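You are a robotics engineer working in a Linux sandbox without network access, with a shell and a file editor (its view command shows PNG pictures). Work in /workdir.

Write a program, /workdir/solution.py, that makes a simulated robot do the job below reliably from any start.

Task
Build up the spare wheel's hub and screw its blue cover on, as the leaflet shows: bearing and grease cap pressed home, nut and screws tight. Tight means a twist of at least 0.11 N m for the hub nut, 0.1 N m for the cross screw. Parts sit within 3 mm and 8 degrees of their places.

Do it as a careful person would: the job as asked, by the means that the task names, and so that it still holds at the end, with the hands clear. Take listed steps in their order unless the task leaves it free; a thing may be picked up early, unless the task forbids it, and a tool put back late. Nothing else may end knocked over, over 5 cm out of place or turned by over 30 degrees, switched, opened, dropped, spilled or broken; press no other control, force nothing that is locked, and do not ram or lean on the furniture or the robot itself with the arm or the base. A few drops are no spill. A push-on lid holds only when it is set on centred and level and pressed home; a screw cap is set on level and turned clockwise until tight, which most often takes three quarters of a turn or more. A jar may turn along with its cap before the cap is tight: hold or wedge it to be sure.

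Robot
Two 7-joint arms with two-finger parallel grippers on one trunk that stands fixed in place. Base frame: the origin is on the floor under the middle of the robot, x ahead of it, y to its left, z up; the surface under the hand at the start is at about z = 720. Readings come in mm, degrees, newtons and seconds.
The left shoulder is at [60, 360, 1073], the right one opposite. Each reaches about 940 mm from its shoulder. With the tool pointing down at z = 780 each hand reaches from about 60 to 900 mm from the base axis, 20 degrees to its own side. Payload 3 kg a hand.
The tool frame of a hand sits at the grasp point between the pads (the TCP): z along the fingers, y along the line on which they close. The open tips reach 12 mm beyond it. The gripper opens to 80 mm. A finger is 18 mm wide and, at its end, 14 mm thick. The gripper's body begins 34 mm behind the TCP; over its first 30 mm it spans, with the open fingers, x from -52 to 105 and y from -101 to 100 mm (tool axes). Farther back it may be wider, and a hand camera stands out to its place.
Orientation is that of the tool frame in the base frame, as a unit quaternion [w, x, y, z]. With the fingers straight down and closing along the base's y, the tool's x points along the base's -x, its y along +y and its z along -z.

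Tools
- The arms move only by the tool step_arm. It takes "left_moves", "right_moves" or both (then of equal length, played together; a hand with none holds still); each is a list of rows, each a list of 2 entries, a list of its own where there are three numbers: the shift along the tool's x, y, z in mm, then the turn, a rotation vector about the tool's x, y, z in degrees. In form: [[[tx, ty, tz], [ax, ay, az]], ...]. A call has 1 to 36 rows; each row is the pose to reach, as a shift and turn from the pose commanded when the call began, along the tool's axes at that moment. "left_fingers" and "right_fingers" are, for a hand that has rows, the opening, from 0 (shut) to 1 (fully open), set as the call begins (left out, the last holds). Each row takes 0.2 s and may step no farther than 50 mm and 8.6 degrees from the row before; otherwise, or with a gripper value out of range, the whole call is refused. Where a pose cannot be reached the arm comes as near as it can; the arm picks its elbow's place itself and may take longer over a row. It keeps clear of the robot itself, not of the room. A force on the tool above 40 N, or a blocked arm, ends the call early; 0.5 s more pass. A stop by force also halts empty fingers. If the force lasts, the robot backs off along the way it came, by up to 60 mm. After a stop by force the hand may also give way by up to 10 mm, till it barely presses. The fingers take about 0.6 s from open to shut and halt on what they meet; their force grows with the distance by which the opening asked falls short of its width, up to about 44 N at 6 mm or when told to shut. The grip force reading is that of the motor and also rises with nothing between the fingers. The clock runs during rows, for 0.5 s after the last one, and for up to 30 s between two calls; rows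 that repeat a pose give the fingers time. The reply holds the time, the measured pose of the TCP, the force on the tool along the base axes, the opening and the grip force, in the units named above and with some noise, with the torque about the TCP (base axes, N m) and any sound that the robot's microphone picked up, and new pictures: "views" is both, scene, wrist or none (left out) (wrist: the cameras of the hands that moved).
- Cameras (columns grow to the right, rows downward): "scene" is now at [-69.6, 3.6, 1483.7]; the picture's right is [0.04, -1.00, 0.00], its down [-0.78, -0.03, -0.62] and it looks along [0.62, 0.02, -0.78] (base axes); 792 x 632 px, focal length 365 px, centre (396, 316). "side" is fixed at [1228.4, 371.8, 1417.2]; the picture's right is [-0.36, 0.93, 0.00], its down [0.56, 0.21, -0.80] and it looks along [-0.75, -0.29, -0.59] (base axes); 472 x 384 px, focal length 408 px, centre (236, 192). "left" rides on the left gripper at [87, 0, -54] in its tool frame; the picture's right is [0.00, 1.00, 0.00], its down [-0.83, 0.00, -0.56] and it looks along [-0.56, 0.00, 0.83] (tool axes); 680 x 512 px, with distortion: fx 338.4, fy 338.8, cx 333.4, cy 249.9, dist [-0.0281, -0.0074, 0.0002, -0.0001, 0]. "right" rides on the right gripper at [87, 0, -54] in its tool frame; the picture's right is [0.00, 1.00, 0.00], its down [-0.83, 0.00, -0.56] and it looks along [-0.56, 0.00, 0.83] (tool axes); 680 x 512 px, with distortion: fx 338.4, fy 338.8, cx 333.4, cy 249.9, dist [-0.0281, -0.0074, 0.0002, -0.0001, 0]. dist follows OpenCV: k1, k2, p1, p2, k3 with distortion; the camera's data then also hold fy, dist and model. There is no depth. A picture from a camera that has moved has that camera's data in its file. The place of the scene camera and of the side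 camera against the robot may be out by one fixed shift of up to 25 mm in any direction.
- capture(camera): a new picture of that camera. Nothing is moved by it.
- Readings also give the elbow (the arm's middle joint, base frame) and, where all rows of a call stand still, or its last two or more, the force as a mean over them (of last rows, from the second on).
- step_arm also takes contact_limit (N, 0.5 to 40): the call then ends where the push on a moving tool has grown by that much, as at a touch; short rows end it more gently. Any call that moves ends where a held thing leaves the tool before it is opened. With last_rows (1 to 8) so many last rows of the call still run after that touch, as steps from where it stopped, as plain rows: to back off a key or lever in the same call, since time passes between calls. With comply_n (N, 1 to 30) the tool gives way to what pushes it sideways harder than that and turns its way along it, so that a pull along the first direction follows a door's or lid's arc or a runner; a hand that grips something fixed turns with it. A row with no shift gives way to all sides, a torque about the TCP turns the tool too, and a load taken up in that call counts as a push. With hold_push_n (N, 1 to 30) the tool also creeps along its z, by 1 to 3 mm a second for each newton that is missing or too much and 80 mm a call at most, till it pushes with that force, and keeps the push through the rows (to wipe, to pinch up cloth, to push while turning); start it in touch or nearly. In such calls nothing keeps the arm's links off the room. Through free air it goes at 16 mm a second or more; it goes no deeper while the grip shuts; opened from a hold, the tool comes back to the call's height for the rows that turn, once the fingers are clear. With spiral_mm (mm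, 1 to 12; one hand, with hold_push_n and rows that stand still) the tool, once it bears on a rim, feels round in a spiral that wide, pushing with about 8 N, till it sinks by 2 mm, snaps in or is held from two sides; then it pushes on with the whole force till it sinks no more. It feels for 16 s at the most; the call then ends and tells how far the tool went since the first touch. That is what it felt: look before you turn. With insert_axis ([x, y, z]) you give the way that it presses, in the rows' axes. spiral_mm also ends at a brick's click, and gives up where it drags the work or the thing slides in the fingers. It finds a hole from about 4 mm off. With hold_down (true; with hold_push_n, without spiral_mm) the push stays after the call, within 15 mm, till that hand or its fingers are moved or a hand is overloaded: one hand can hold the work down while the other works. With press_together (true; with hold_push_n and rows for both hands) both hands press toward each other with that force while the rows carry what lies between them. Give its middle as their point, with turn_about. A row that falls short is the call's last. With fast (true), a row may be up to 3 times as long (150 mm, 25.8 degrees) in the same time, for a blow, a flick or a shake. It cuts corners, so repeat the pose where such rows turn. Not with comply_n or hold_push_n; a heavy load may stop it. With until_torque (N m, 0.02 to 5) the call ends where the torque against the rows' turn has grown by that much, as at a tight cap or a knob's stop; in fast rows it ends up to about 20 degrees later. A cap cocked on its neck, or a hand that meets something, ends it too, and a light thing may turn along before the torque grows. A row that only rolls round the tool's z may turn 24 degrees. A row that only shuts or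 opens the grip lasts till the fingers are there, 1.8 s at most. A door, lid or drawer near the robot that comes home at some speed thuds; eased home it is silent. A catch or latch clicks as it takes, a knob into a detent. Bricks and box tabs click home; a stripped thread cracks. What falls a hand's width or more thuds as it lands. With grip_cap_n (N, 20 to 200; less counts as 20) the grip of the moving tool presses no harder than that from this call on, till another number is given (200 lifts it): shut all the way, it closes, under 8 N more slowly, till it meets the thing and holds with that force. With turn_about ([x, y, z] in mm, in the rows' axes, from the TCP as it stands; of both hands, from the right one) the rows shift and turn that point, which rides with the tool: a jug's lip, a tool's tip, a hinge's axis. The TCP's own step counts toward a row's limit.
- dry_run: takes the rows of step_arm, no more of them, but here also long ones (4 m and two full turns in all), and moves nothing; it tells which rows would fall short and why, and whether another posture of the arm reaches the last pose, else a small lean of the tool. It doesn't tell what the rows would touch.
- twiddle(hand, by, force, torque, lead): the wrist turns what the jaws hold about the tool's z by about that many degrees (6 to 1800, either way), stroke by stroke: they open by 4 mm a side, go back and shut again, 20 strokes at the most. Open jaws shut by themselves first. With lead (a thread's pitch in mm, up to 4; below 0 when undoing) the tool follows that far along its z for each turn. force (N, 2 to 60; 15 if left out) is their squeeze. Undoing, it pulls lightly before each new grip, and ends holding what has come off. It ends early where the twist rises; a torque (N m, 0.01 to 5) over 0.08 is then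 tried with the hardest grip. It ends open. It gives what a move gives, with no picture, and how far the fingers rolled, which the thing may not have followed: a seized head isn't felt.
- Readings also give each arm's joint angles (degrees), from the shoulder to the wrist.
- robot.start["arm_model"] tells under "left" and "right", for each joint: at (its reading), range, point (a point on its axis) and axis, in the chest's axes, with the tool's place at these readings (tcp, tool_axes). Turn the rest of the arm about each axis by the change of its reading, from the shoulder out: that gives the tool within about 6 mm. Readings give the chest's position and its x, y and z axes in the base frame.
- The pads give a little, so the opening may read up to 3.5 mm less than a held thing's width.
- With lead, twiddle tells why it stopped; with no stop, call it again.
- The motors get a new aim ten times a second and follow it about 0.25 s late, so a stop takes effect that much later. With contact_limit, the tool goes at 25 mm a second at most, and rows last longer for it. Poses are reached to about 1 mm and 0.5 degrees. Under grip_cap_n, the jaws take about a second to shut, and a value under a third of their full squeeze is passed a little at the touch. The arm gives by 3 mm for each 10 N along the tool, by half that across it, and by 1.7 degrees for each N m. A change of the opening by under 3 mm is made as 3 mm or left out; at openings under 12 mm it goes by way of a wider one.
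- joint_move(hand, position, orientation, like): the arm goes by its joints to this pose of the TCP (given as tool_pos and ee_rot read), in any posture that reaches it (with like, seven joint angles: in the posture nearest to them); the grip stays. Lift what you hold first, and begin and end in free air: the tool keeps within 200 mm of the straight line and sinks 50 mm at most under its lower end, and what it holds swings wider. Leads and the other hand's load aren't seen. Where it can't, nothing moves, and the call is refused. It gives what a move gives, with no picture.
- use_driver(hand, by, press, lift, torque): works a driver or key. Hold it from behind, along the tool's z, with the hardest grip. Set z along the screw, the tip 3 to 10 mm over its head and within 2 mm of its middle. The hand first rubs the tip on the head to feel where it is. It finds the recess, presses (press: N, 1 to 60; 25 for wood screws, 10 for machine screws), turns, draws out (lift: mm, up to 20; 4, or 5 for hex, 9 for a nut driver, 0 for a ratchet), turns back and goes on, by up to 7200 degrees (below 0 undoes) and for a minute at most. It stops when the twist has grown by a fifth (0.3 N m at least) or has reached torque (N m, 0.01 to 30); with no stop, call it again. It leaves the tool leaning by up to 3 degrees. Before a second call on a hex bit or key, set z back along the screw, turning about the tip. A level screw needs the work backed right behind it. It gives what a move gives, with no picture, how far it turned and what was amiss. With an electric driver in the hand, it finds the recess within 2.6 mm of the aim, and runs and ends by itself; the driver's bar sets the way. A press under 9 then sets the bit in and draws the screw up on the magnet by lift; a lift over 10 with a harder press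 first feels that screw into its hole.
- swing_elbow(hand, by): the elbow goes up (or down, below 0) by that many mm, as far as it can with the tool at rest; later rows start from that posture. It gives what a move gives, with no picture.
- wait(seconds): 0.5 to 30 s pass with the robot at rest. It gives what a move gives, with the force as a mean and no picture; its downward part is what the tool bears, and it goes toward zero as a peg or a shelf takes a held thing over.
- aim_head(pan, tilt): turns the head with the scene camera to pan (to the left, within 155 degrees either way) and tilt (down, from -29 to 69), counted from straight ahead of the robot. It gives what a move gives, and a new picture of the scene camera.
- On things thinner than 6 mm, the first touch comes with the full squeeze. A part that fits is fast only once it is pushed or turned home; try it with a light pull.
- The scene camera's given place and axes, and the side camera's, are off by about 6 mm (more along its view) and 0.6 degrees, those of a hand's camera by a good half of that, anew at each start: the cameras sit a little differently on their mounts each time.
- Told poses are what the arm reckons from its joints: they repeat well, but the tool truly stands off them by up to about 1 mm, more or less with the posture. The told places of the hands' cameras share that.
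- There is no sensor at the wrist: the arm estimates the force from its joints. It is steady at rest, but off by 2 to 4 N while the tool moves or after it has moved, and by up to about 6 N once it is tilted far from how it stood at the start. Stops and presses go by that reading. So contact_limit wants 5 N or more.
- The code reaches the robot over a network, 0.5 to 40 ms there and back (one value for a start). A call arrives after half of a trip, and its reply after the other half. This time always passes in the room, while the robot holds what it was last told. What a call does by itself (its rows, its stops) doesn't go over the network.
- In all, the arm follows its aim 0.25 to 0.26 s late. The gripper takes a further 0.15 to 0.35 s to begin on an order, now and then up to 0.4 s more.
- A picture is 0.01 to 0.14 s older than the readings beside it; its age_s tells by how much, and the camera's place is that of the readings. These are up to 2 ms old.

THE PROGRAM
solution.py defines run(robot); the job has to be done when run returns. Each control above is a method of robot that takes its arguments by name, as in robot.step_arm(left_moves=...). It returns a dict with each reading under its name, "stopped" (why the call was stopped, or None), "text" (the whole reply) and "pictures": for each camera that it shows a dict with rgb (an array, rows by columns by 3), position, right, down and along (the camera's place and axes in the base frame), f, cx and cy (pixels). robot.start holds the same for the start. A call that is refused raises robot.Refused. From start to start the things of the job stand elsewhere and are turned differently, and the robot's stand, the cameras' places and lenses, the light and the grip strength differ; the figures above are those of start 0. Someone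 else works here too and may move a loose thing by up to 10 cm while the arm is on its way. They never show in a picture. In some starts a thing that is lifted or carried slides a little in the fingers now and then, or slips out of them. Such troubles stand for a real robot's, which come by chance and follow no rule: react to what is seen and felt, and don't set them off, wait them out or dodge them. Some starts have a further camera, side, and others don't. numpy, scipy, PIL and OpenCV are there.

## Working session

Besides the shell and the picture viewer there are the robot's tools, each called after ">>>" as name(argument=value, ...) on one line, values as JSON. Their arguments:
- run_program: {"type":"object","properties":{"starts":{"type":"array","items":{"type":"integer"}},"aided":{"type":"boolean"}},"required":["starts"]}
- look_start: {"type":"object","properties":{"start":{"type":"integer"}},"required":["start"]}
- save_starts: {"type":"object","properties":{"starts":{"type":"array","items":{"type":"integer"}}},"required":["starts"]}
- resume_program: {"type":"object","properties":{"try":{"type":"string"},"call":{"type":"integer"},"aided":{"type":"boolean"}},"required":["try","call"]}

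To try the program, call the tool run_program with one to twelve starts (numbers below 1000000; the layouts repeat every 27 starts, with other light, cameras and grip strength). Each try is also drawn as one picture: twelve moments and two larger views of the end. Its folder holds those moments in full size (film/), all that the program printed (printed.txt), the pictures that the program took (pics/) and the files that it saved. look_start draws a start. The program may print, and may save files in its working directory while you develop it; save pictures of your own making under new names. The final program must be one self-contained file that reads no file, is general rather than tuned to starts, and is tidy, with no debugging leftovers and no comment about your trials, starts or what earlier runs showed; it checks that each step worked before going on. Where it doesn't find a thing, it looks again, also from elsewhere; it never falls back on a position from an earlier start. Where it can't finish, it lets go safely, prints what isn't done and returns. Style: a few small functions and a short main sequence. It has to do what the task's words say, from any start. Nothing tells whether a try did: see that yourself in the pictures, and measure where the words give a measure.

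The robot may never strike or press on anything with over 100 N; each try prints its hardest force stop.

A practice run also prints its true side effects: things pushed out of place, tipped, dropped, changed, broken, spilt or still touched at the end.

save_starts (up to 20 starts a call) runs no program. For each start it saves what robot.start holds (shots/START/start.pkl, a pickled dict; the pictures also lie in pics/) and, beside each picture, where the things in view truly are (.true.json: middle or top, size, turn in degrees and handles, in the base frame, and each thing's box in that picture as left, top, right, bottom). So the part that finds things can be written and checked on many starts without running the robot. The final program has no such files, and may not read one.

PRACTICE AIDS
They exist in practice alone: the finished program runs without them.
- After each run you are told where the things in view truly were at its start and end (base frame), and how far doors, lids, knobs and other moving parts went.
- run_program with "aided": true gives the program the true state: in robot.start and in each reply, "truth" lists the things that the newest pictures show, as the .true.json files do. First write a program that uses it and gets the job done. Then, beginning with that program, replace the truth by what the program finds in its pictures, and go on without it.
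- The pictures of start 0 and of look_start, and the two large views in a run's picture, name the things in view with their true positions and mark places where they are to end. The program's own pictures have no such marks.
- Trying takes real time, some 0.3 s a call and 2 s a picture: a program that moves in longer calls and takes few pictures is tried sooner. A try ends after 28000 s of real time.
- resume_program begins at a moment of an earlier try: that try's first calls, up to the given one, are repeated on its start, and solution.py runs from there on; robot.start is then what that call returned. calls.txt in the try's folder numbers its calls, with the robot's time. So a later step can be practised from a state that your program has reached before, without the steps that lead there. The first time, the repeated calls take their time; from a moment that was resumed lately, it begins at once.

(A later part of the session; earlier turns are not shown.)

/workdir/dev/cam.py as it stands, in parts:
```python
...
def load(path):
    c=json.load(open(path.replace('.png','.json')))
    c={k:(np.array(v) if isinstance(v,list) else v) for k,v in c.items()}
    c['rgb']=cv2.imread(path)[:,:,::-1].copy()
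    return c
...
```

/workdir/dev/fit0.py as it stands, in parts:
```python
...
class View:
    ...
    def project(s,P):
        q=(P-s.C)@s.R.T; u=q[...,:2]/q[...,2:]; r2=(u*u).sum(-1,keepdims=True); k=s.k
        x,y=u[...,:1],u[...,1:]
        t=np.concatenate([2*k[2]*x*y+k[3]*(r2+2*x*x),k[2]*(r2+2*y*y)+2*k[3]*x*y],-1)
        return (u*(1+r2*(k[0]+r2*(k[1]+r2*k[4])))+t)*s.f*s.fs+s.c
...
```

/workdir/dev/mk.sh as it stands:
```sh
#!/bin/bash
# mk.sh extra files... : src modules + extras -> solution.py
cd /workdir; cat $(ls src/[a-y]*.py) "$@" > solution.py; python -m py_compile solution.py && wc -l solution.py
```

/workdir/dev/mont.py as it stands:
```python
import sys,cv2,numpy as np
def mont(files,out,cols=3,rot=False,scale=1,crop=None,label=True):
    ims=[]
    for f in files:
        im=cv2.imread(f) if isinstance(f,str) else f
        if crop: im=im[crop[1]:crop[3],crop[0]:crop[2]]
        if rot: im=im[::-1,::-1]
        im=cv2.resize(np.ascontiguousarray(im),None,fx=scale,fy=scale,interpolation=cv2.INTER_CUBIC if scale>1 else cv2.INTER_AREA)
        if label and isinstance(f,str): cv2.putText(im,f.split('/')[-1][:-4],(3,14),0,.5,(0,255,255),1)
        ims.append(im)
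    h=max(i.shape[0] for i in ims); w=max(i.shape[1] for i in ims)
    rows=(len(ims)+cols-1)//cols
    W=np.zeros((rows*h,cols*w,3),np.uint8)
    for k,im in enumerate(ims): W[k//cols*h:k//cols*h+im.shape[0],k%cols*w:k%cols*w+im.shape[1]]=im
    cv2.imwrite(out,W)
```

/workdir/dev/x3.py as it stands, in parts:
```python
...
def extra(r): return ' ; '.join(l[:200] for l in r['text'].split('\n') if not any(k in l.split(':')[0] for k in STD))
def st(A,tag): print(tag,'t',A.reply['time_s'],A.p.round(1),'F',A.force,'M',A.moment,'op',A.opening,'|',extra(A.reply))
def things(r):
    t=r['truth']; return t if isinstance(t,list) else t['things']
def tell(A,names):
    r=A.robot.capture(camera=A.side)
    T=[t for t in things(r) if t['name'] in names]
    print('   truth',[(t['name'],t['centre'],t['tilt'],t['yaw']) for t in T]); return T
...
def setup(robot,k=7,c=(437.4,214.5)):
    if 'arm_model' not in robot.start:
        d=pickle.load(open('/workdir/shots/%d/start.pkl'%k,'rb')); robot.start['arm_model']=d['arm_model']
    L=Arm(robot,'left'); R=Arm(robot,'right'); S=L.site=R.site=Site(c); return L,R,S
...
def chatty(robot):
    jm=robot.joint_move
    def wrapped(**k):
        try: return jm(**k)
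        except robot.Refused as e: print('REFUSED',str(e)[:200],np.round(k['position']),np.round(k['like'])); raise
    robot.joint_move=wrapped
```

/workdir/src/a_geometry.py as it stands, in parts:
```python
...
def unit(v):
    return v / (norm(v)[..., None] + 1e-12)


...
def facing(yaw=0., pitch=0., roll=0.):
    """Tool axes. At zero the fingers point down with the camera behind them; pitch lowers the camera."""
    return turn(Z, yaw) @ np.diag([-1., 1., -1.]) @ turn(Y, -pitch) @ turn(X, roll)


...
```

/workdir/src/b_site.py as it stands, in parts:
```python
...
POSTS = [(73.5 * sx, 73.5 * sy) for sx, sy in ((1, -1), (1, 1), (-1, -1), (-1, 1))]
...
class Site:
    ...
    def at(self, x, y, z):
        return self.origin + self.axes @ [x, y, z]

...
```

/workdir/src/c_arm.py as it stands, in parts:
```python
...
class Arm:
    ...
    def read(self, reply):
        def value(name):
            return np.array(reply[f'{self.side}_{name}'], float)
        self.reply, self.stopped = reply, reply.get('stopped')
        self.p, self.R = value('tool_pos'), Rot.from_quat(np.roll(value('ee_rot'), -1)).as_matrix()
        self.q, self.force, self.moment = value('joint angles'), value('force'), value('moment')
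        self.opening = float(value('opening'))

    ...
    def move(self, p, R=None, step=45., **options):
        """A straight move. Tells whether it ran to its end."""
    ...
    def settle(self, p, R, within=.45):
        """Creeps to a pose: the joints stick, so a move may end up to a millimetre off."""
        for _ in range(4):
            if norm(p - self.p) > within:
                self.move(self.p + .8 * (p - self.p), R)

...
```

>>> resume_program(try="016_start7", call=352, aided=true)

```text
start 7: the program crashed; ended at 603 s after 49 calls; force stops 0; side effects: fw driver is still touched; picture: runs/022_start7/film.png
truly, at the start (base frame, mm): spacer middle [601.0, 540.0, 737.0], turned -175.0 degrees; dust seal middle [652.0, 560.0, 735.0], turned -30.0 degrees; axle washer middle [562.0, 495.0, 743.0], turned -90.0 degrees; rubber bush middle [491.0, 645.0, 737.0], turned 145.0 degrees; rubber bush middle [460.0, 591.0, 737.0], turned -167.0 degrees; rubber bush middle [487.0, 536.0, 737.0], turned -90.0 degrees; rubber bush middle [605.0, 492.0, 737.0], turned -37.0 degrees; blue cover middle [452.0, -150.0, 772.0], turned -90.0 degrees; ball bearing middle [666.0, 471.0, 737.0], turned 89.0 degrees; hub nut middle [562.0, 555.0, 737.0], turned -90.0 degrees; grease cap middle [589.0, 654.0, 751.0], turned 146.0 degrees; cross screw middle [394.0, 619.0, 736.0], turned 20.0 degrees; cross screw middle [394.0, 589.0, 736.0], turned -82.0 degrees; cross screw middle [432.0, 536.0, 743.0], turned -90.0 degrees; cross screw middle [432.0, 489.0, 743.0], turned -90.0 degrees; spare wheel middle [437.0, 215.0, 779.0], turned -90.0 degrees
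truly, at the end (base frame, mm): rubber bush middle [363.0, 289.0, 816.0], turned -35.0 degrees; rubber bush middle [363.0, 142.0, 816.0], turned 152.0 degrees; rubber bush middle [510.0, 289.0, 816.0], turned -90.0 degrees; rubber bush middle [511.0, 142.0, 816.0], turned -40.0 degrees; blue cover middle [434.0, 215.0, 837.0], turned -89.0 degrees; grease cap middle [437.0, 215.0, 803.0], turned -35.0 degrees; cross screw middle [394.0, 620.0, 736.0], turned 76.0 degrees; cross screw middle [395.0, 589.0, 736.0], turned -27.0 degrees; cross screw middle [432.0, 536.0, 743.0], turned -90.0 degrees; cross screw middle [510.0, 141.0, 818.0], turned -8.0 degrees; cross screwdriver middle [511.0, 139.0, 959.0], turned -49.0 degrees; spare wheel middle [437.0, 215.0, 779.0], turned -90.0 degrees; wheel board middle [432.0, 195.0, 738.0], turned -90.0 degrees; leaflet middle [810.0, 249.0, 853.0], turned -92.0 degrees
in t 505.2 [510.3 141.3 838.4] F [0.1 1.5 1.3] M [-0.29  0.16  0.06] op 9.8 | stopped in row 10 (left hand): the force on the tool changed by as much as was asked; the commanded pose now lies on the row's line, as far along as the tool got
   truth [('cross screw', [510.0, 141.0, 822.0], 0, 0.0)]
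   truth [('blue cover', [434.0, 214.0, 837.0], 0, -90.0), ('cross screw', [510.0, 141.0, 818.0], 0, -7.0)]
grip t 593.8 [ 559.    53.2 1053.4] F [-2.5 -2.1  0.1] M [-0.04  0.12 -0.07] op 32.8 | 
[49.6 23.5 -2.  90.8  1.  65.7  2.4]
   truth [('cross screw', [394.0, 620.0, 736.0], 80, 76.0), ('cross screw', [395.0, 589.0, 736.0], 80, -27.0), ('cross screw', [432.0, 536.0, 743.0], 0, -90.0), ('cross screw', [510.0, 141.0, 818.0], 0, -8.0), ('cross screwdriver', [511.0, 138.0, 959.0], 90, -50.0)]
[{'name': 'cross screwdriver', 'centre': [511.0, 138.0, 959.0], 'size': [204.0, 34.0, 31.0], 'yaw': -50.0, 'tilt': 90, 'foot_top_z': [856.0, 1061.0], 'handles': [[510.0, 139.0, 1015.0]]}] [ 510.6  140.2 1039.5]
REFUSED it found no way there; nothing moved [ 511.  200. 1011.] [ 15.  -7.   4. 137.   1.  51. -71.]
REFUSED it found no way there; nothing moved [ 511.  200. 1011.] [ 49.  -9. -29. 137.  -5.  51. -66.]
REFUSED it found no way there; nothing moved [ 511.  200. 1011.] [-30. -11.  48. 137.  11.  51. -78.]
REFUSED it found no way there; nothing moved [ 511.  200. 1011.] [ 79. -14. -58. 136. -15.  52. -59.]
Traceback (most recent call last):
  File "solution.py", line 478, in run
    Q=facing(-90,0); must(L.travel(S.at(x,y,850)-Q@(CAMERA+SIGHT*260),Q)); tell(L,[])
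                     ~~~~^^^^^^^^^^^^^^^^^^^^^^^^^^^^^^^^^^^^^^^^^^^^^^^^
  File "solution.py", line 444, in must
    if not ok: raise GiveUp('move failed')
               ^^^^^^^^^^^^^^^^^^^^^^^^^^^
<run_path>.GiveUp: move failed
```

```bash
cd /workdir && tail -6 runs/022_start7/calls.txt | tr '\n' ';'; cat > dev/e9.py <<'E'
def run(robot):
    L,R,S=setup(robot); chatty(robot); x,y=POSTS[0]
    print(R.p,L.p)
    p=S.at(x,y,829+6+183.5)-[1.5,-3,0]; Q=facing(45); R.move(p,Q); R.settle(p,Q); tell(R,['cross screwdriver'])
    for t in (.1,.2,.3,.45,.7,1.0):
        R.read(robot.use_driver(hand='right',by=720,press=10,torque=t)); st(R,'drv %.2f'%t); T=[(t['centre'],t['yaw']) for t in things(robot.capture(camera='right')) if t['name']=='cross screw' and t['centre'][2]>800]; print('   ',T)
        if 'crack' in R.reply['text']: break
E
dev/mk.sh dev/x3.py dev/e9.py
```

```text
392 593.8 s step_arm;393 596.1 s step_arm;394 597.1 s step_arm;395 599.7 s joint_move;396 602.9 s joint_move;397 602.9 s capture;469 solution.py
```

>>> resume_program(try="022_start7", call=396, aided=true)

```text
start 7: the program crashed; ended at 606 s after 6 calls; force stops 0; side effects: fw driver is still touched; picture: runs/023_start7/film.png
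truly, at the start (base frame, mm): spacer middle [601.0, 540.0, 737.0], turned -175.0 degrees; dust seal middle [652.0, 560.0, 735.0], turned -30.0 degrees; axle washer middle [562.0, 495.0, 743.0], turned -90.0 degrees; rubber bush middle [491.0, 645.0, 737.0], turned 145.0 degrees; rubber bush middle [460.0, 591.0, 737.0], turned -167.0 degrees; rubber bush middle [487.0, 536.0, 737.0], turned -90.0 degrees; rubber bush middle [605.0, 492.0, 737.0], turned -37.0 degrees; blue cover middle [452.0, -150.0, 772.0], turned -90.0 degrees; ball bearing middle [666.0, 471.0, 737.0], turned 89.0 degrees; hub nut middle [562.0, 555.0, 737.0], turned -90.0 degrees; grease cap middle [589.0, 654.0, 751.0], turned 146.0 degrees; cross screw middle [394.0, 619.0, 736.0], turned 20.0 degrees; cross screw middle [394.0, 589.0, 736.0], turned -82.0 degrees; cross screw middle [432.0, 536.0, 743.0], turned -90.0 degrees; cross screw middle [432.0, 489.0, 743.0], turned -90.0 degrees; spare wheel middle [437.0, 215.0, 779.0], turned -90.0 degrees
truly, at the end (base frame, mm): rubber bush middle [363.0, 289.0, 816.0], turned -35.0 degrees; rubber bush middle [363.0, 142.0, 816.0], turned 152.0 degrees; rubber bush middle [510.0, 289.0, 816.0], turned -90.0 degrees; blue cover middle [434.0, 215.0, 837.0], turned -89.0 degrees; grease cap middle [437.0, 215.0, 803.0], turned -35.0 degrees; cross screw middle [394.0, 620.0, 736.0], turned 76.0 degrees; cross screw middle [395.0, 589.0, 736.0], turned -27.0 degrees; cross screw middle [432.0, 536.0, 743.0], turned -90.0 degrees; cross screw middle [510.0, 141.0, 818.0], turned -8.0 degrees; cross screwdriver middle [510.0, 142.0, 938.0], turned -56.0 degrees; spare wheel middle [437.0, 215.0, 779.0], turned -90.0 degrees; wheel board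 middle [432.0, 195.0, 738.0], turned -90.0 degrees; leaflet middle [810.0, 249.0, 853.0], turned -92.0 degrees
[ 510.6  140.3 1039.8] [ 467.7  544.7 1000.7]
   truth [('cross screwdriver', [510.0, 142.0, 938.0], 90, -55.0)]
Traceback (most recent call last):
  File "solution.py", line 468, in run
    R.read(robot.use_driver(hand='right',by=720,press=10,torque=t)); st(R,'drv %.2f'%t); T=[(t['centre'],t['yaw']) for t in things(robot.capture(camera='right')) if t['name']=='cross screw' and t['centre'][2]>800]; print('   ',T)
           ~~~~~~~~~~~~~~~~^^^^^^^^^^^^^^^^^^^^^^^^^^^^^^^^^^^^^^^
Refused: null is not a number from 0 to 20
```

```bash
cd /workdir && sed -i 's/press=10,torque=t/press=10,lift=4,torque=t/' dev/e9.py && dev/mk.sh dev/x3.py dev/e9.py
```

```text
469 solution.py
```

>>> resume_program(try="022_start7", call=396, aided=true)

```text
start 7: the program ran to its end; ended at 858 s after 17 calls; force stops 0; side effects: fw driver is still touched; picture: runs/024_start7/film.png
truly, at the start (base frame, mm): spacer middle [601.0, 540.0, 737.0], turned -175.0 degrees; dust seal middle [652.0, 560.0, 735.0], turned -30.0 degrees; axle washer middle [562.0, 495.0, 743.0], turned -90.0 degrees; rubber bush middle [491.0, 645.0, 737.0], turned 145.0 degrees; rubber bush middle [460.0, 591.0, 737.0], turned -167.0 degrees; rubber bush middle [487.0, 536.0, 737.0], turned -90.0 degrees; rubber bush middle [605.0, 492.0, 737.0], turned -37.0 degrees; blue cover middle [452.0, -150.0, 772.0], turned -90.0 degrees; ball bearing middle [666.0, 471.0, 737.0], turned 89.0 degrees; hub nut middle [562.0, 555.0, 737.0], turned -90.0 degrees; grease cap middle [589.0, 654.0, 751.0], turned 146.0 degrees; cross screw middle [394.0, 619.0, 736.0], turned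 20.0 degrees; cross screw middle [394.0, 589.0, 736.0], turned -82.0 degrees; cross screw middle [432.0, 536.0, 743.0], turned -90.0 degrees; cross screw middle [432.0, 489.0, 743.0], turned -90.0 degrees; spare wheel middle [437.0, 215.0, 779.0], turned -90.0 degrees
truly, at the end (base frame, mm): rubber bush middle [364.0, 142.0, 816.0], turned 153.0 degrees; rubber bush middle [511.0, 288.0, 816.0], turned -90.0 degrees; blue cover middle [436.0, 213.0, 837.0], turned -89.0 degrees; grease cap middle [437.0, 215.0, 803.0], turned -35.0 degrees; cross screw middle [394.0, 620.0, 736.0], turned 76.0 degrees; cross screw middle [395.0, 589.0, 736.0], turned -27.0 degrees; cross screw middle [432.0, 536.0, 743.0], turned -90.0 degrees; cross screw middle [510.0, 141.0, 818.0], turned -8.0 degrees; cross screwdriver middle [520.0, 124.0, 925.0], turned 172.0 degrees; spare wheel middle [437.0, 215.0, 779.0], turned -90.0 degrees; wheel board middle [432.0, 195.0, 738.0], turned -90.0 degrees; leaflet middle [810.0, 249.0, 853.0], turned -92.0 degrees
[ 510.6  140.3 1039.8] [ 467.7  544.7 1000.7]
   truth [('cross screwdriver', [510.0, 142.0, 938.0], 90, -55.0)]
drv 0.10 t 668.5 [ 504.2  133.5 1006.1] F [-0.7  0.1  3.2] M [ 0.08 -0.04 -0.14] op 32.5 | turned: 0.0 ; stopped: the bit has found no recess
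    [([510.0, 141.0, 818.0], -8.0)]
drv 0.20 t 701.0 [ 505.2  125.7 1005.3] F [-0.6 -0.6  3.2] M [0.15 0.08 0.12] op 32.4 | turned: 146.0 ; stopped: the bit has left its recess
    [([510.0, 141.0, 818.0], -8.0)]
drv 0.30 t 743.3 [ 516.6  126.1 1005.4] F [-0.5  1.7  2.5] M [-0.07  0.11 -0.06] op 32.4 | turned: 147.0 ; stopped: the bit has left its recess
    [([510.0, 141.0, 818.0], -8.0)]
drv 0.45 t 815.2 [ 517.2  116.8 1008.8] F [ 0.6  0.2 -1.1] M [0.1  0.23 0.08] op 32.2 | turned: 111.0
    [([510.0, 141.0, 818.0], -8.0)]
drv 0.70 t 824.0 [ 515.5  121.5 1005. ] F [-0.8  0.   2.3] M [ 0.08 -0.06 -0.05] op 32.1 | turned: 58.0 ; stopped: the bit has left its recess
    [([510.0, 141.0, 818.0], -8.0)]
drv 1.00 t 858.2 [ 520.7  123.6 1005.2] F [-1.   2.1  0.7] M [-0.26  0.24  0.12] op 32.1 | turned: 50.0 ; stopped: the bit has left its recess
    [([510.0, 141.0, 818.0], -8.0)]
```

```bash
cd /workdir && ls runs/024_start7/pics | grep png | tr '\n' ' ' && python - <<'E'
import sys,glob,json; sys.path.insert(0,'dev')
import numpy as np,cv2
from mont import mont
f=sorted(glob.glob('runs/024_start7/pics/*right.png'))
mont(f[:2],'v/a.png',cols=2,rot=True,crop=(200,150,480,512),scale=2.4)
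E
```

```text
452_right.png 455_right.png 457_right.png 460_right.png 463_right.png 465_right.png 468_right.png 
```

View /workdir/v/a.png

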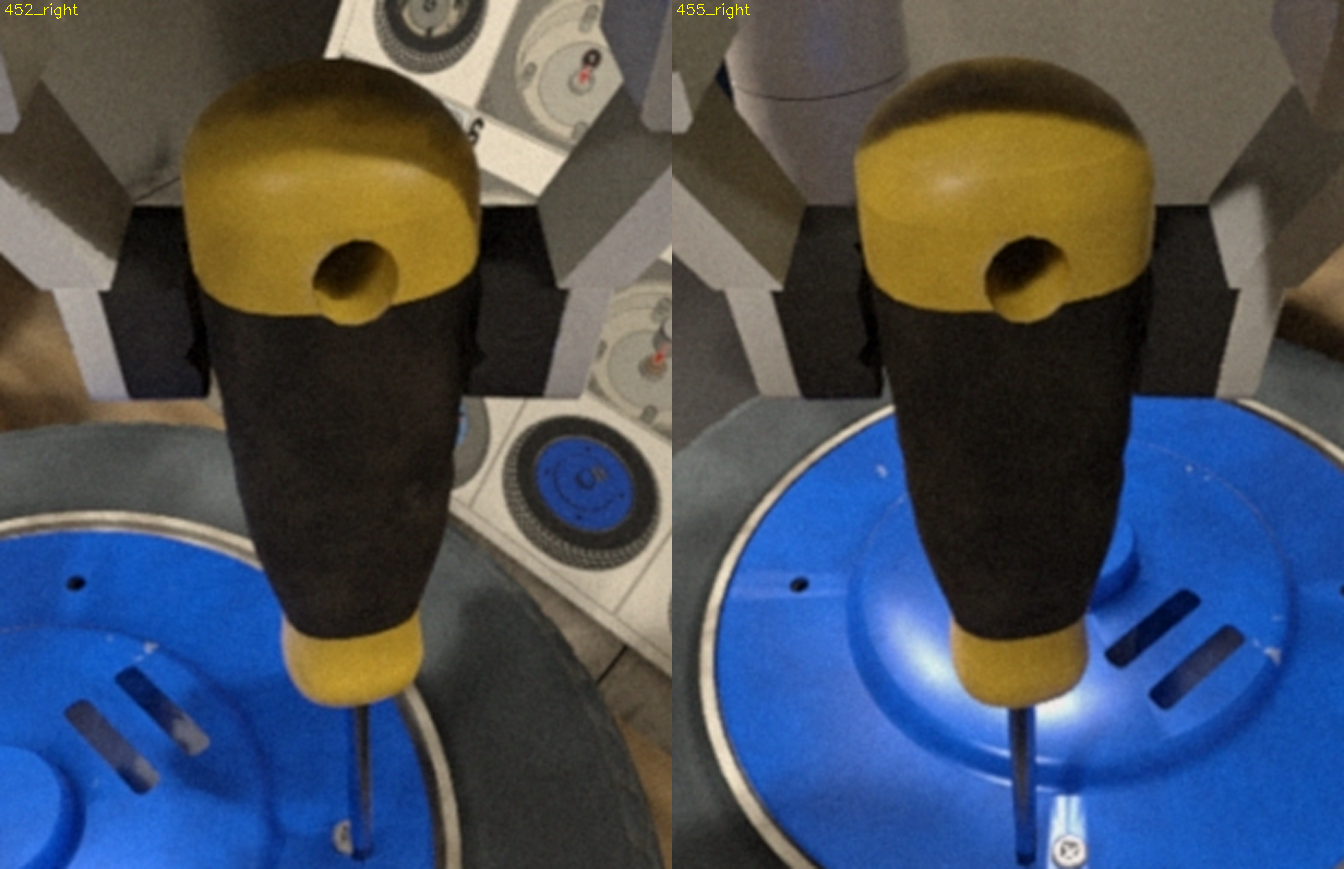

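```bash
cd /workdir && python - <<'E'
import sys,json; sys.path.insert(0,'dev')
import numpy as np,cv2
from fit0 import *
for name,tip,head,x0 in (('452',(360,858),(347,836),0),('455',(1026,863),(1068,850),672)):
    j=json.load(open(f'runs/024_start7/pics/{name}_right.json')); j['rgb']=cv2.imread(f'runs/024_start7/pics/{name}_right.png')
    if 'f' not in j: print(j.keys())
    v=View(j)
    un=lambda p:np.array([479.5-((p[0]-x0)+.5)/2.4,511.5-(p[1]+.5)/2.4])
    s=v.project(np.array([510.5,141.3,829.])); print(s,un(head),un(tip))
E
python -c "
import sys; sys.path.insert(0,'/workdir/dev')
from mont import mont
mont(['/workdir/runs/024_start7/pics/%s_right.png'%k for k in ('452','455')],'/workdir/v/a.png',cols=2,crop=(280,110,380,190),scale=6)"
```

```text
[330.79 161.84] [334.71 162.96] [329.29 153.79]
[310.89 155.05] [314.29 157.12] [331.79 151.71]
```

View /workdir/v/a.png

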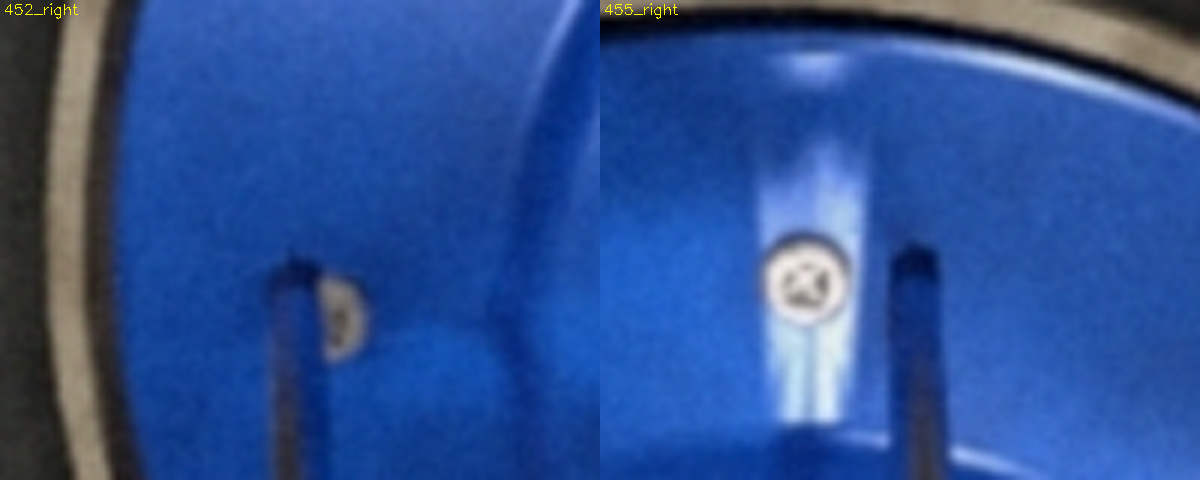

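```bash
cd /workdir && python - <<'E'
import json,numpy as np
j=json.load(open('runs/024_start7/pics/452_right.json'))
u=(np.array([324.6,150.8])-[j['cx'],j['cy']])/[j['f'],j.get('fy',j['f'])]; r2=u@u; u/=1+j['dist'][0]*r2
d=np.array([[0,1,0],[-.8266,0,-.5627],[-.5627,0,.8266]]).T@np.r_[u,1]; print(np.array([87,0,-54])+d*(236.5/d[2]))
E
cat > dev/e9.py <<'E'
def run(robot):
    L,R,S=setup(robot); chatty(robot); x,y=POSTS[0]
    tip=np.array([TX,TY,182.5]); a=unit(tip-[2,0,0]); fix=Rot.align_vectors([Z],[a])[0].as_matrix()
    head=np.array([510.5,141.3,829.]); yaw=120
    def pose(yaw,dz): Q=facing(yaw)@fix; return head+dz*Z-Q@tip,Q
    R.move(*pose(45,15)); R.move(*pose(yaw,15)); R.move(*pose(yaw,3)); R.settle(*pose(yaw,3),.3); tell(R,[])
    R.move(*pose(yaw,-6),step=1,contact_limit=6); st(R,'touch'); print((R.p+R.R@tip-head))
    def scr(): return [(t['centre'][2],t['yaw']) for t in things(robot.capture(camera='right')) if t['name']=='cross screw' and t['centre'][2]>800]
    for rep in range(3):
        yaw=120; R.move(*pose(yaw,-6),step=2)
        for k in range(16):
            yaw-=15; R.move(*pose(yaw,-6-.5*rep),step=2); print('%.2f/%.0f'%(R.moment[2],R.force[2]),extra(R.reply),end=' ')
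            if k%4==3 or R.moment[2]>.3: print(scr(),(R.p+R.R@tip-head).round(1))
            if 'crack' in R.reply['text'] or R.stopped: return
        R.move(*pose(yaw,6)); R.move(*pose(0,6)); R.move(*pose(120,6)); R.settle(*pose(120,3))
E
```

```text
[ 10.59957865  -6.21733751 182.5       ]
```

```bash
cd /workdir; ls; ls src dev; wc -l src/* ; cat dev/e9.py; cat dev/x3.py
```

```text
__pycache__
dev
pics
runs
shots
solution.py
src
start0
tbl.py
v
dev:
cal.pkl
cam.py
e1.py
e2.py
e3.py
e4.py
e5.py
e6.py
e7.py
e8.py
e9.py
fit0.py
kin.py
lib0.py
mk.sh
mont.py
off.py
p.sh
t1.py
w1.py
w2.py
x1.py
x2.py
x3.py

src:
a_geometry.py
b_site.py
c_arm.py
d_parts.py
h_grasp.py
  123 src/a_geometry.py
   70 src/b_site.py
  121 src/c_arm.py
   44 src/d_parts.py
   72 src/h_grasp.py
  430 total
def run(robot):
    L,R,S=setup(robot); chatty(robot); x,y=POSTS[0]
    tip=np.array([TX,TY,182.5]); a=unit(tip-[2,0,0]); fix=Rot.align_vectors([Z],[a])[0].as_matrix()
    head=np.array([510.5,141.3,829.]); yaw=120
    def pose(yaw,dz): Q=facing(yaw)@fix; return head+dz*Z-Q@tip,Q
    R.move(*pose(45,15)); R.move(*pose(yaw,15)); R.move(*pose(yaw,3)); R.settle(*pose(yaw,3),.3); tell(R,[])
    R.move(*pose(yaw,-6),step=1,contact_limit=6); st(R,'touch'); print((R.p+R.R@tip-head))
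    def scr(): return [(t['centre'][2],t['yaw']) for t in things(robot.capture(camera='right')) if t['name']=='cross screw' and t['centre'][2]>800]
    for rep in range(3):
        yaw=120; R.move(*pose(yaw,-6),step=2)
        for k in range(16):
            yaw-=15; R.move(*pose(yaw,-6-.5*rep),step=2); print('%.2f/%.0f'%(R.moment[2],R.force[2]),extra(R.reply),end=' ')
            if k%4==3 or R.moment[2]>.3: print(scr(),(R.p+R.R@tip-head).round(1))
            if 'crack' in R.reply['text'] or R.stopped: return
        R.move(*pose(yaw,6)); R.move(*pose(0,6)); R.move(*pose(120,6)); R.settle(*pose(120,3))

import pickle
np.set_printoptions(suppress=True,precision=2,linewidth=200)
STD=('time_s','tool_pos','ee_rot','_force','mean force','_moment','_opening','joint angles','_elbow','chest','head pan','joints allow','stops so far')
def extra(r): return ' ; '.join(l[:200] for l in r['text'].split('\n') if not any(k in l.split(':')[0] for k in STD))
def st(A,tag): print(tag,'t',A.reply['time_s'],A.p.round(1),'F',A.force,'M',A.moment,'op',A.opening,'|',extra(A.reply))
def things(r):
    t=r['truth']; return t if isinstance(t,list) else t['things']
def tell(A,names):
    r=A.robot.capture(camera=A.side)
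    T=[t for t in things(r) if t['name'] in names]
    print('   truth',[(t['name'],t['centre'],t['tilt'],t['yaw']) for t in T]); return T
def must(ok):
    if not ok: raise GiveUp('move failed')
def setup(robot,k=7,c=(437.4,214.5)):
    if 'arm_model' not in robot.start:
        d=pickle.load(open('/workdir/shots/%d/start.pkl'%k,'rb')); robot.start['arm_model']=d['arm_model']
    L=Arm(robot,'left'); R=Arm(robot,'right'); S=L.site=R.site=Site(c); return L,R,S
def pick(A,p,R,opening,**kw):
    p=np.array(p,float); up=p+Z*25-R[:,2]*35
    must(A.travel(up,R)); A.move(p-R[:,2]*12,R,opening=opening); A.settle(p-R[:,2]*12,R); A.move(p,R,step=6); A.settle(p,R)
    A.hold(3,opening=0,**kw); st(A,'gripped'); A.move(up,R)
KINDS={'ball bearing':BEARING,'spacer':SPACER,'dust seal':SEAL,'axle washer':WASHER,'hub nut':NUT,'grease cap':CAP,'rubber bush':BUSH,'cross screw':SCREW}
def take(A,g):
    must(A.travel(g.before(50),g.R)); A.move(g.before(14),g.R,opening=g.opening); A.settle(g.before(14),g.R); A.move(g.p,g.R,step=4); A.settle(g.p,g.R)
    A.hold(3,opening=g.part.kind.shut); st(A,'gripped'); g.offset=(g.part.centre-A.p)@A.R; A.move(g.before(50),g.R)
def chatty(robot):
    jm=robot.joint_move
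    def wrapped(**k):
        try: return jm(**k)
        except robot.Refused as e: print('REFUSED',str(e)[:200],np.round(k['position']),np.round(k['like'])); raise
    robot.joint_move=wrapped
```

```bash
cd /workdir; cat src/a_geometry.py src/b_site.py
```

```text
"""Builds up the spare wheel's hub and screws its blue cover on. Units: mm, degrees, N, N m."""
import cv2
import numpy as np
from scipy.spatial.transform import Rotation as Rot

X, Y, Z = np.eye(3)


class GiveUp(Exception):
    """A step cannot be finished."""


# ---------------------------------------------------------------- geometry

def norm(v):
    return np.linalg.norm(v, axis=-1)


def unit(v):
    return v / (norm(v)[..., None] + 1e-12)


def dot(u, v):
    return np.sum(u * v, axis=-1)


def apply(R, v):
    return np.einsum('...ij,...j->...i', R, v)


def turn(axis, degrees):
    """Rotation matrices about a unit axis."""
    a = np.radians(degrees)[..., None, None]
    K = np.cross(np.eye(3), axis)
    return np.eye(3) + np.sin(a) * K + (1 - np.cos(a)) * (K @ K)


def angle(u, v):
    return np.degrees(np.arccos(np.clip(dot(unit(u), unit(v)), -1, 1)))


def angle_about(axis, u, v):
    """The turn about axis that takes u toward v."""
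    return np.degrees(np.arctan2(dot(axis, np.cross(u, v)), dot(u, v) - dot(u, axis) * dot(v, axis)))


def angle_for(axis, u, v, product, branch):
    """The turn of u about axis that gives it this dot product with v (nan if there is none)."""
    reach = norm(np.cross(axis, u)) * norm(np.cross(axis, v))
    cosine = (product - dot(u, axis) * dot(v, axis)) / (reach + 1e-12)
    return angle_about(axis, u, v) + branch * np.degrees(np.arccos(np.where(np.abs(cosine) <= 1, cosine, np.nan)))


def facing(yaw=0., pitch=0., roll=0.):
    """Tool axes. At zero the fingers point down with the camera behind them; pitch lowers the camera."""
    return turn(Z, yaw) @ np.diag([-1., 1., -1.]) @ turn(Y, -pitch) @ turn(X, roll)


def across(axis):
    """Two unit vectors square to an axis and to each other."""
    u = unit(np.cross(Y if abs(axis[1]) < .9 else X, axis))
    return u, np.cross(axis, u)


def grid(xs, ys, zs):
    return np.stack(np.meshgrid(xs, ys, zs, indexing='ij'), -1).reshape(-1, 3).astype(float)


def cylinder_distance(points, centre, axis, radius, half):
    along = (points - centre) @ axis
    side = np.sqrt(np.maximum(dot(points - centre, points - centre) - along ** 2, 0)) - radius
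    end = np.abs(along) - half
    return np.hypot(np.maximum(side, 0), np.maximum(end, 0)) + np.minimum(np.maximum(side, end), 0)


def box_distance(points, low, high):
    out = np.maximum(np.asarray(low) - points, points - high)
    return norm(np.maximum(out, 0)) + np.minimum(out.max(-1), 0)


class Chain:
    """Kinematics of one arm."""

    def __init__(self, model, chest, chest_axes):
        self.at = np.array(model['at'])
        self.low, self.high = np.array(model['range']).T
        self.points = chest + np.array(model['point']) @ chest_axes
        self.axes = unit(np.array(model['axis']) @ chest_axes)
        self.tcp = chest + np.array(model['tcp']) @ chest_axes
        self.tool = Rot.from_matrix((np.array(model['tool_axes']) @ chest_axes).T).as_matrix()

    def forward(self, q):
        """For rows of joint angles: the TCP, the tool's axes, and each joint's point and axis."""
        R, shift, points, axes = np.tile(np.eye(3), (len(q), 1, 1)), np.zeros(3), [], []
        for point, axis, change in zip(self.points, self.axes, (q - self.at).T):
            points.append(R @ point + shift)
            axes.append(R @ axis)
            R = R @ turn(axis, change)
            shift = points[-1] - R @ point
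        return R @ self.tcp + shift, R @ self.tool, points, axes

    def inverse(self, p, R):
        """Rows of joint angles that reach a pose, one for each sampled angle of the last joint and each branch."""
        a, (shoulder, elbow, wrist, flange) = self.axes, self.points[[0, 3, 5, 6]]
        last, wrist_branch, shoulder_branch = grid(np.arange(self.low[6], self.high[6], 1.5), (1, -1), (1, -1)).T
        d = np.zeros((7, len(last)))
        d[6] = last - self.at[6]
        hand = R @ self.tool.T
        link = hand @ turn(a[6], -d[6])
        back = shoulder - (p + hand @ (flange - self.tcp) + link @ (wrist - flange))
        upper, lower = shoulder - elbow, wrist - elbow
        product = (upper @ upper + lower @ lower - dot(back, back)) / 2
        d[3] = angle_for(a[3], lower, upper, product, -np.sign(angle_about(a[3], lower, upper)))
        seen, wanted = apply(link.swapaxes(1, 2), back), turn(a[3], -d[3]) @ upper - lower
        d[5] = angle_for(a[5], seen, a[4], wanted @ a[4], wrist_branch)
        d[4] = angle_about(a[4], apply(turn(a[5], d[5]), seen), wanted)
        arm = link @ turn(a[5], -d[5]) @ turn(a[4], -d[4]) @ turn(a[3], -d[3])
        d[1] = angle_for(a[1], a[2], a[0], arm @ a[2] @ a[0], shoulder_branch)
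        d[0] = angle_about(a[0], turn(a[1], d[1]) @ a[2], arm @ a[2])
        d[2] = angle_about(a[2], a[1], turn(a[1], -d[1]) @ turn(a[0], -d[0]) @ arm @ a[1])
        middle = (self.low + self.high) / 2
        q = (self.at + d.T - middle + 180) % 360 - 180 + middle
        return q[((q > self.low) & (q < self.high)).all(1)]


# ---------------------------------------------------------------- the fixture and the hand

TABLE = 720.
BOARD = TABLE + 12
DISC = BOARD + 46                     # the wheel's floor, round the hub
BOARD_END, BOARD_SIDE, WALL = 230., 460., 485.
STANDS = [(-5., 274. + 47 * i) for i in range(4)]
POSTS = [(73.5 * sx, 73.5 * sy) for sx, sy in ((1, -1), (1, 1), (-1, -1), (-1, 1))]
PEG = (125., 280.)
CAMERA, SIGHT = np.array([87., 0, -54]), np.array([-.5627, 0, .8266])
TIP = 12.


class Site:
    """The wheel on its board and what stands round it. Its axes: x away from the robot, y toward the wall."""

    def __init__(self, centre):
        self.origin = np.array([centre[0], centre[1], 0.])
        self.axes = np.eye(3)
        self.wall = WALL
        self.parts = []

    def at(self, x, y, z):
        return self.origin + self.axes @ [x, y, z]

    def local(self, p):
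        return (p - self.origin) @ self.axes

    def ground(self, p):
        x, y, _ = self.local(p)
        return BOARD if x < BOARD_END and y < BOARD_SIDE else TABLE

    def floor_distance(self, points):
        p = self.local(points)
        return np.minimum(p[..., 2] - TABLE, box_distance(p, (-300, -500, 0), (BOARD_END, BOARD_SIDE, BOARD)))

    def distance(self, points):
        """How far points are from everything upright that stays where it is."""
        p = self.local(points)
        r, z = norm(p[..., :2]), p[..., 2]
        tyre = box_distance(np.stack([r, z], -1), (143, 0), (197, DISC + 28)) - 20
        rim = box_distance(np.stack([r, z], -1), (124, 0), (150, DISC + 46))
        leaflet = box_distance((p - (240, 0, TABLE)) @ turn(Y, 30.), (-5, -275, 0), (150, 165, 320))
        handle = cylinder_distance(p, np.array([-100, 272, 749]), Y, 18, 50)
        blade = cylinder_distance(p, np.array([-100, 375, 745]), Y, 6, 54)
        near = [self.wall - p[..., 1], tyre, rim, leaflet, handle, blade]
        near += [cylinder_distance(p, np.array([x, y, BOARD]), Z, 9, 10) for x, y in STANDS]
        near += [cylinder_distance(p, np.array([x, y, DISC]), Z, 11, 34) for x, y in POSTS]
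        near.append(cylinder_distance(p, np.array([*PEG, BOARD]), Z, 8, 10))
        return np.min(near, axis=0)


def finger_points(gap):
    """Points on the finger whose pad stands gap to the tool's +y side (below 0: the other finger)."""
    tip = grid(np.linspace(-9, 9, 5), np.linspace(0, 14, 4), (TIP, 6, -1, -9))
    stem = grid((-10.5, 0, 10.5), (3, 24), (-20, -30))
    return (np.r_[tip, stem] + abs(gap) * Y) * [1, np.sign(gap), 1]


BODY = np.r_[grid((-22, 22), np.linspace(-101, 101, 15), (-34,)), grid((0,), np.linspace(-101, 101, 15), (-34,)),
             grid((-32, 32), (-101, -50, 50, 101), (-70, -100)), grid((0,), (-112, 112), (-105,)),
             grid((-52, -38), (-12, 0, 12), (-45, -75)), grid((-66,), (-66, 66), (-115, -150)),
             grid((45, 62, 80, 96), (-15, 0, 15), (-49,)), grid((109,), (-15, 0, 15), (-69,))]


def hand_points(p, R, opening):
    points = np.r_[finger_points(opening / 2 + .01), finger_points(-opening / 2 - .01), BODY]
    return p[..., None, :] + points @ R.swapaxes(-1, -2)
```

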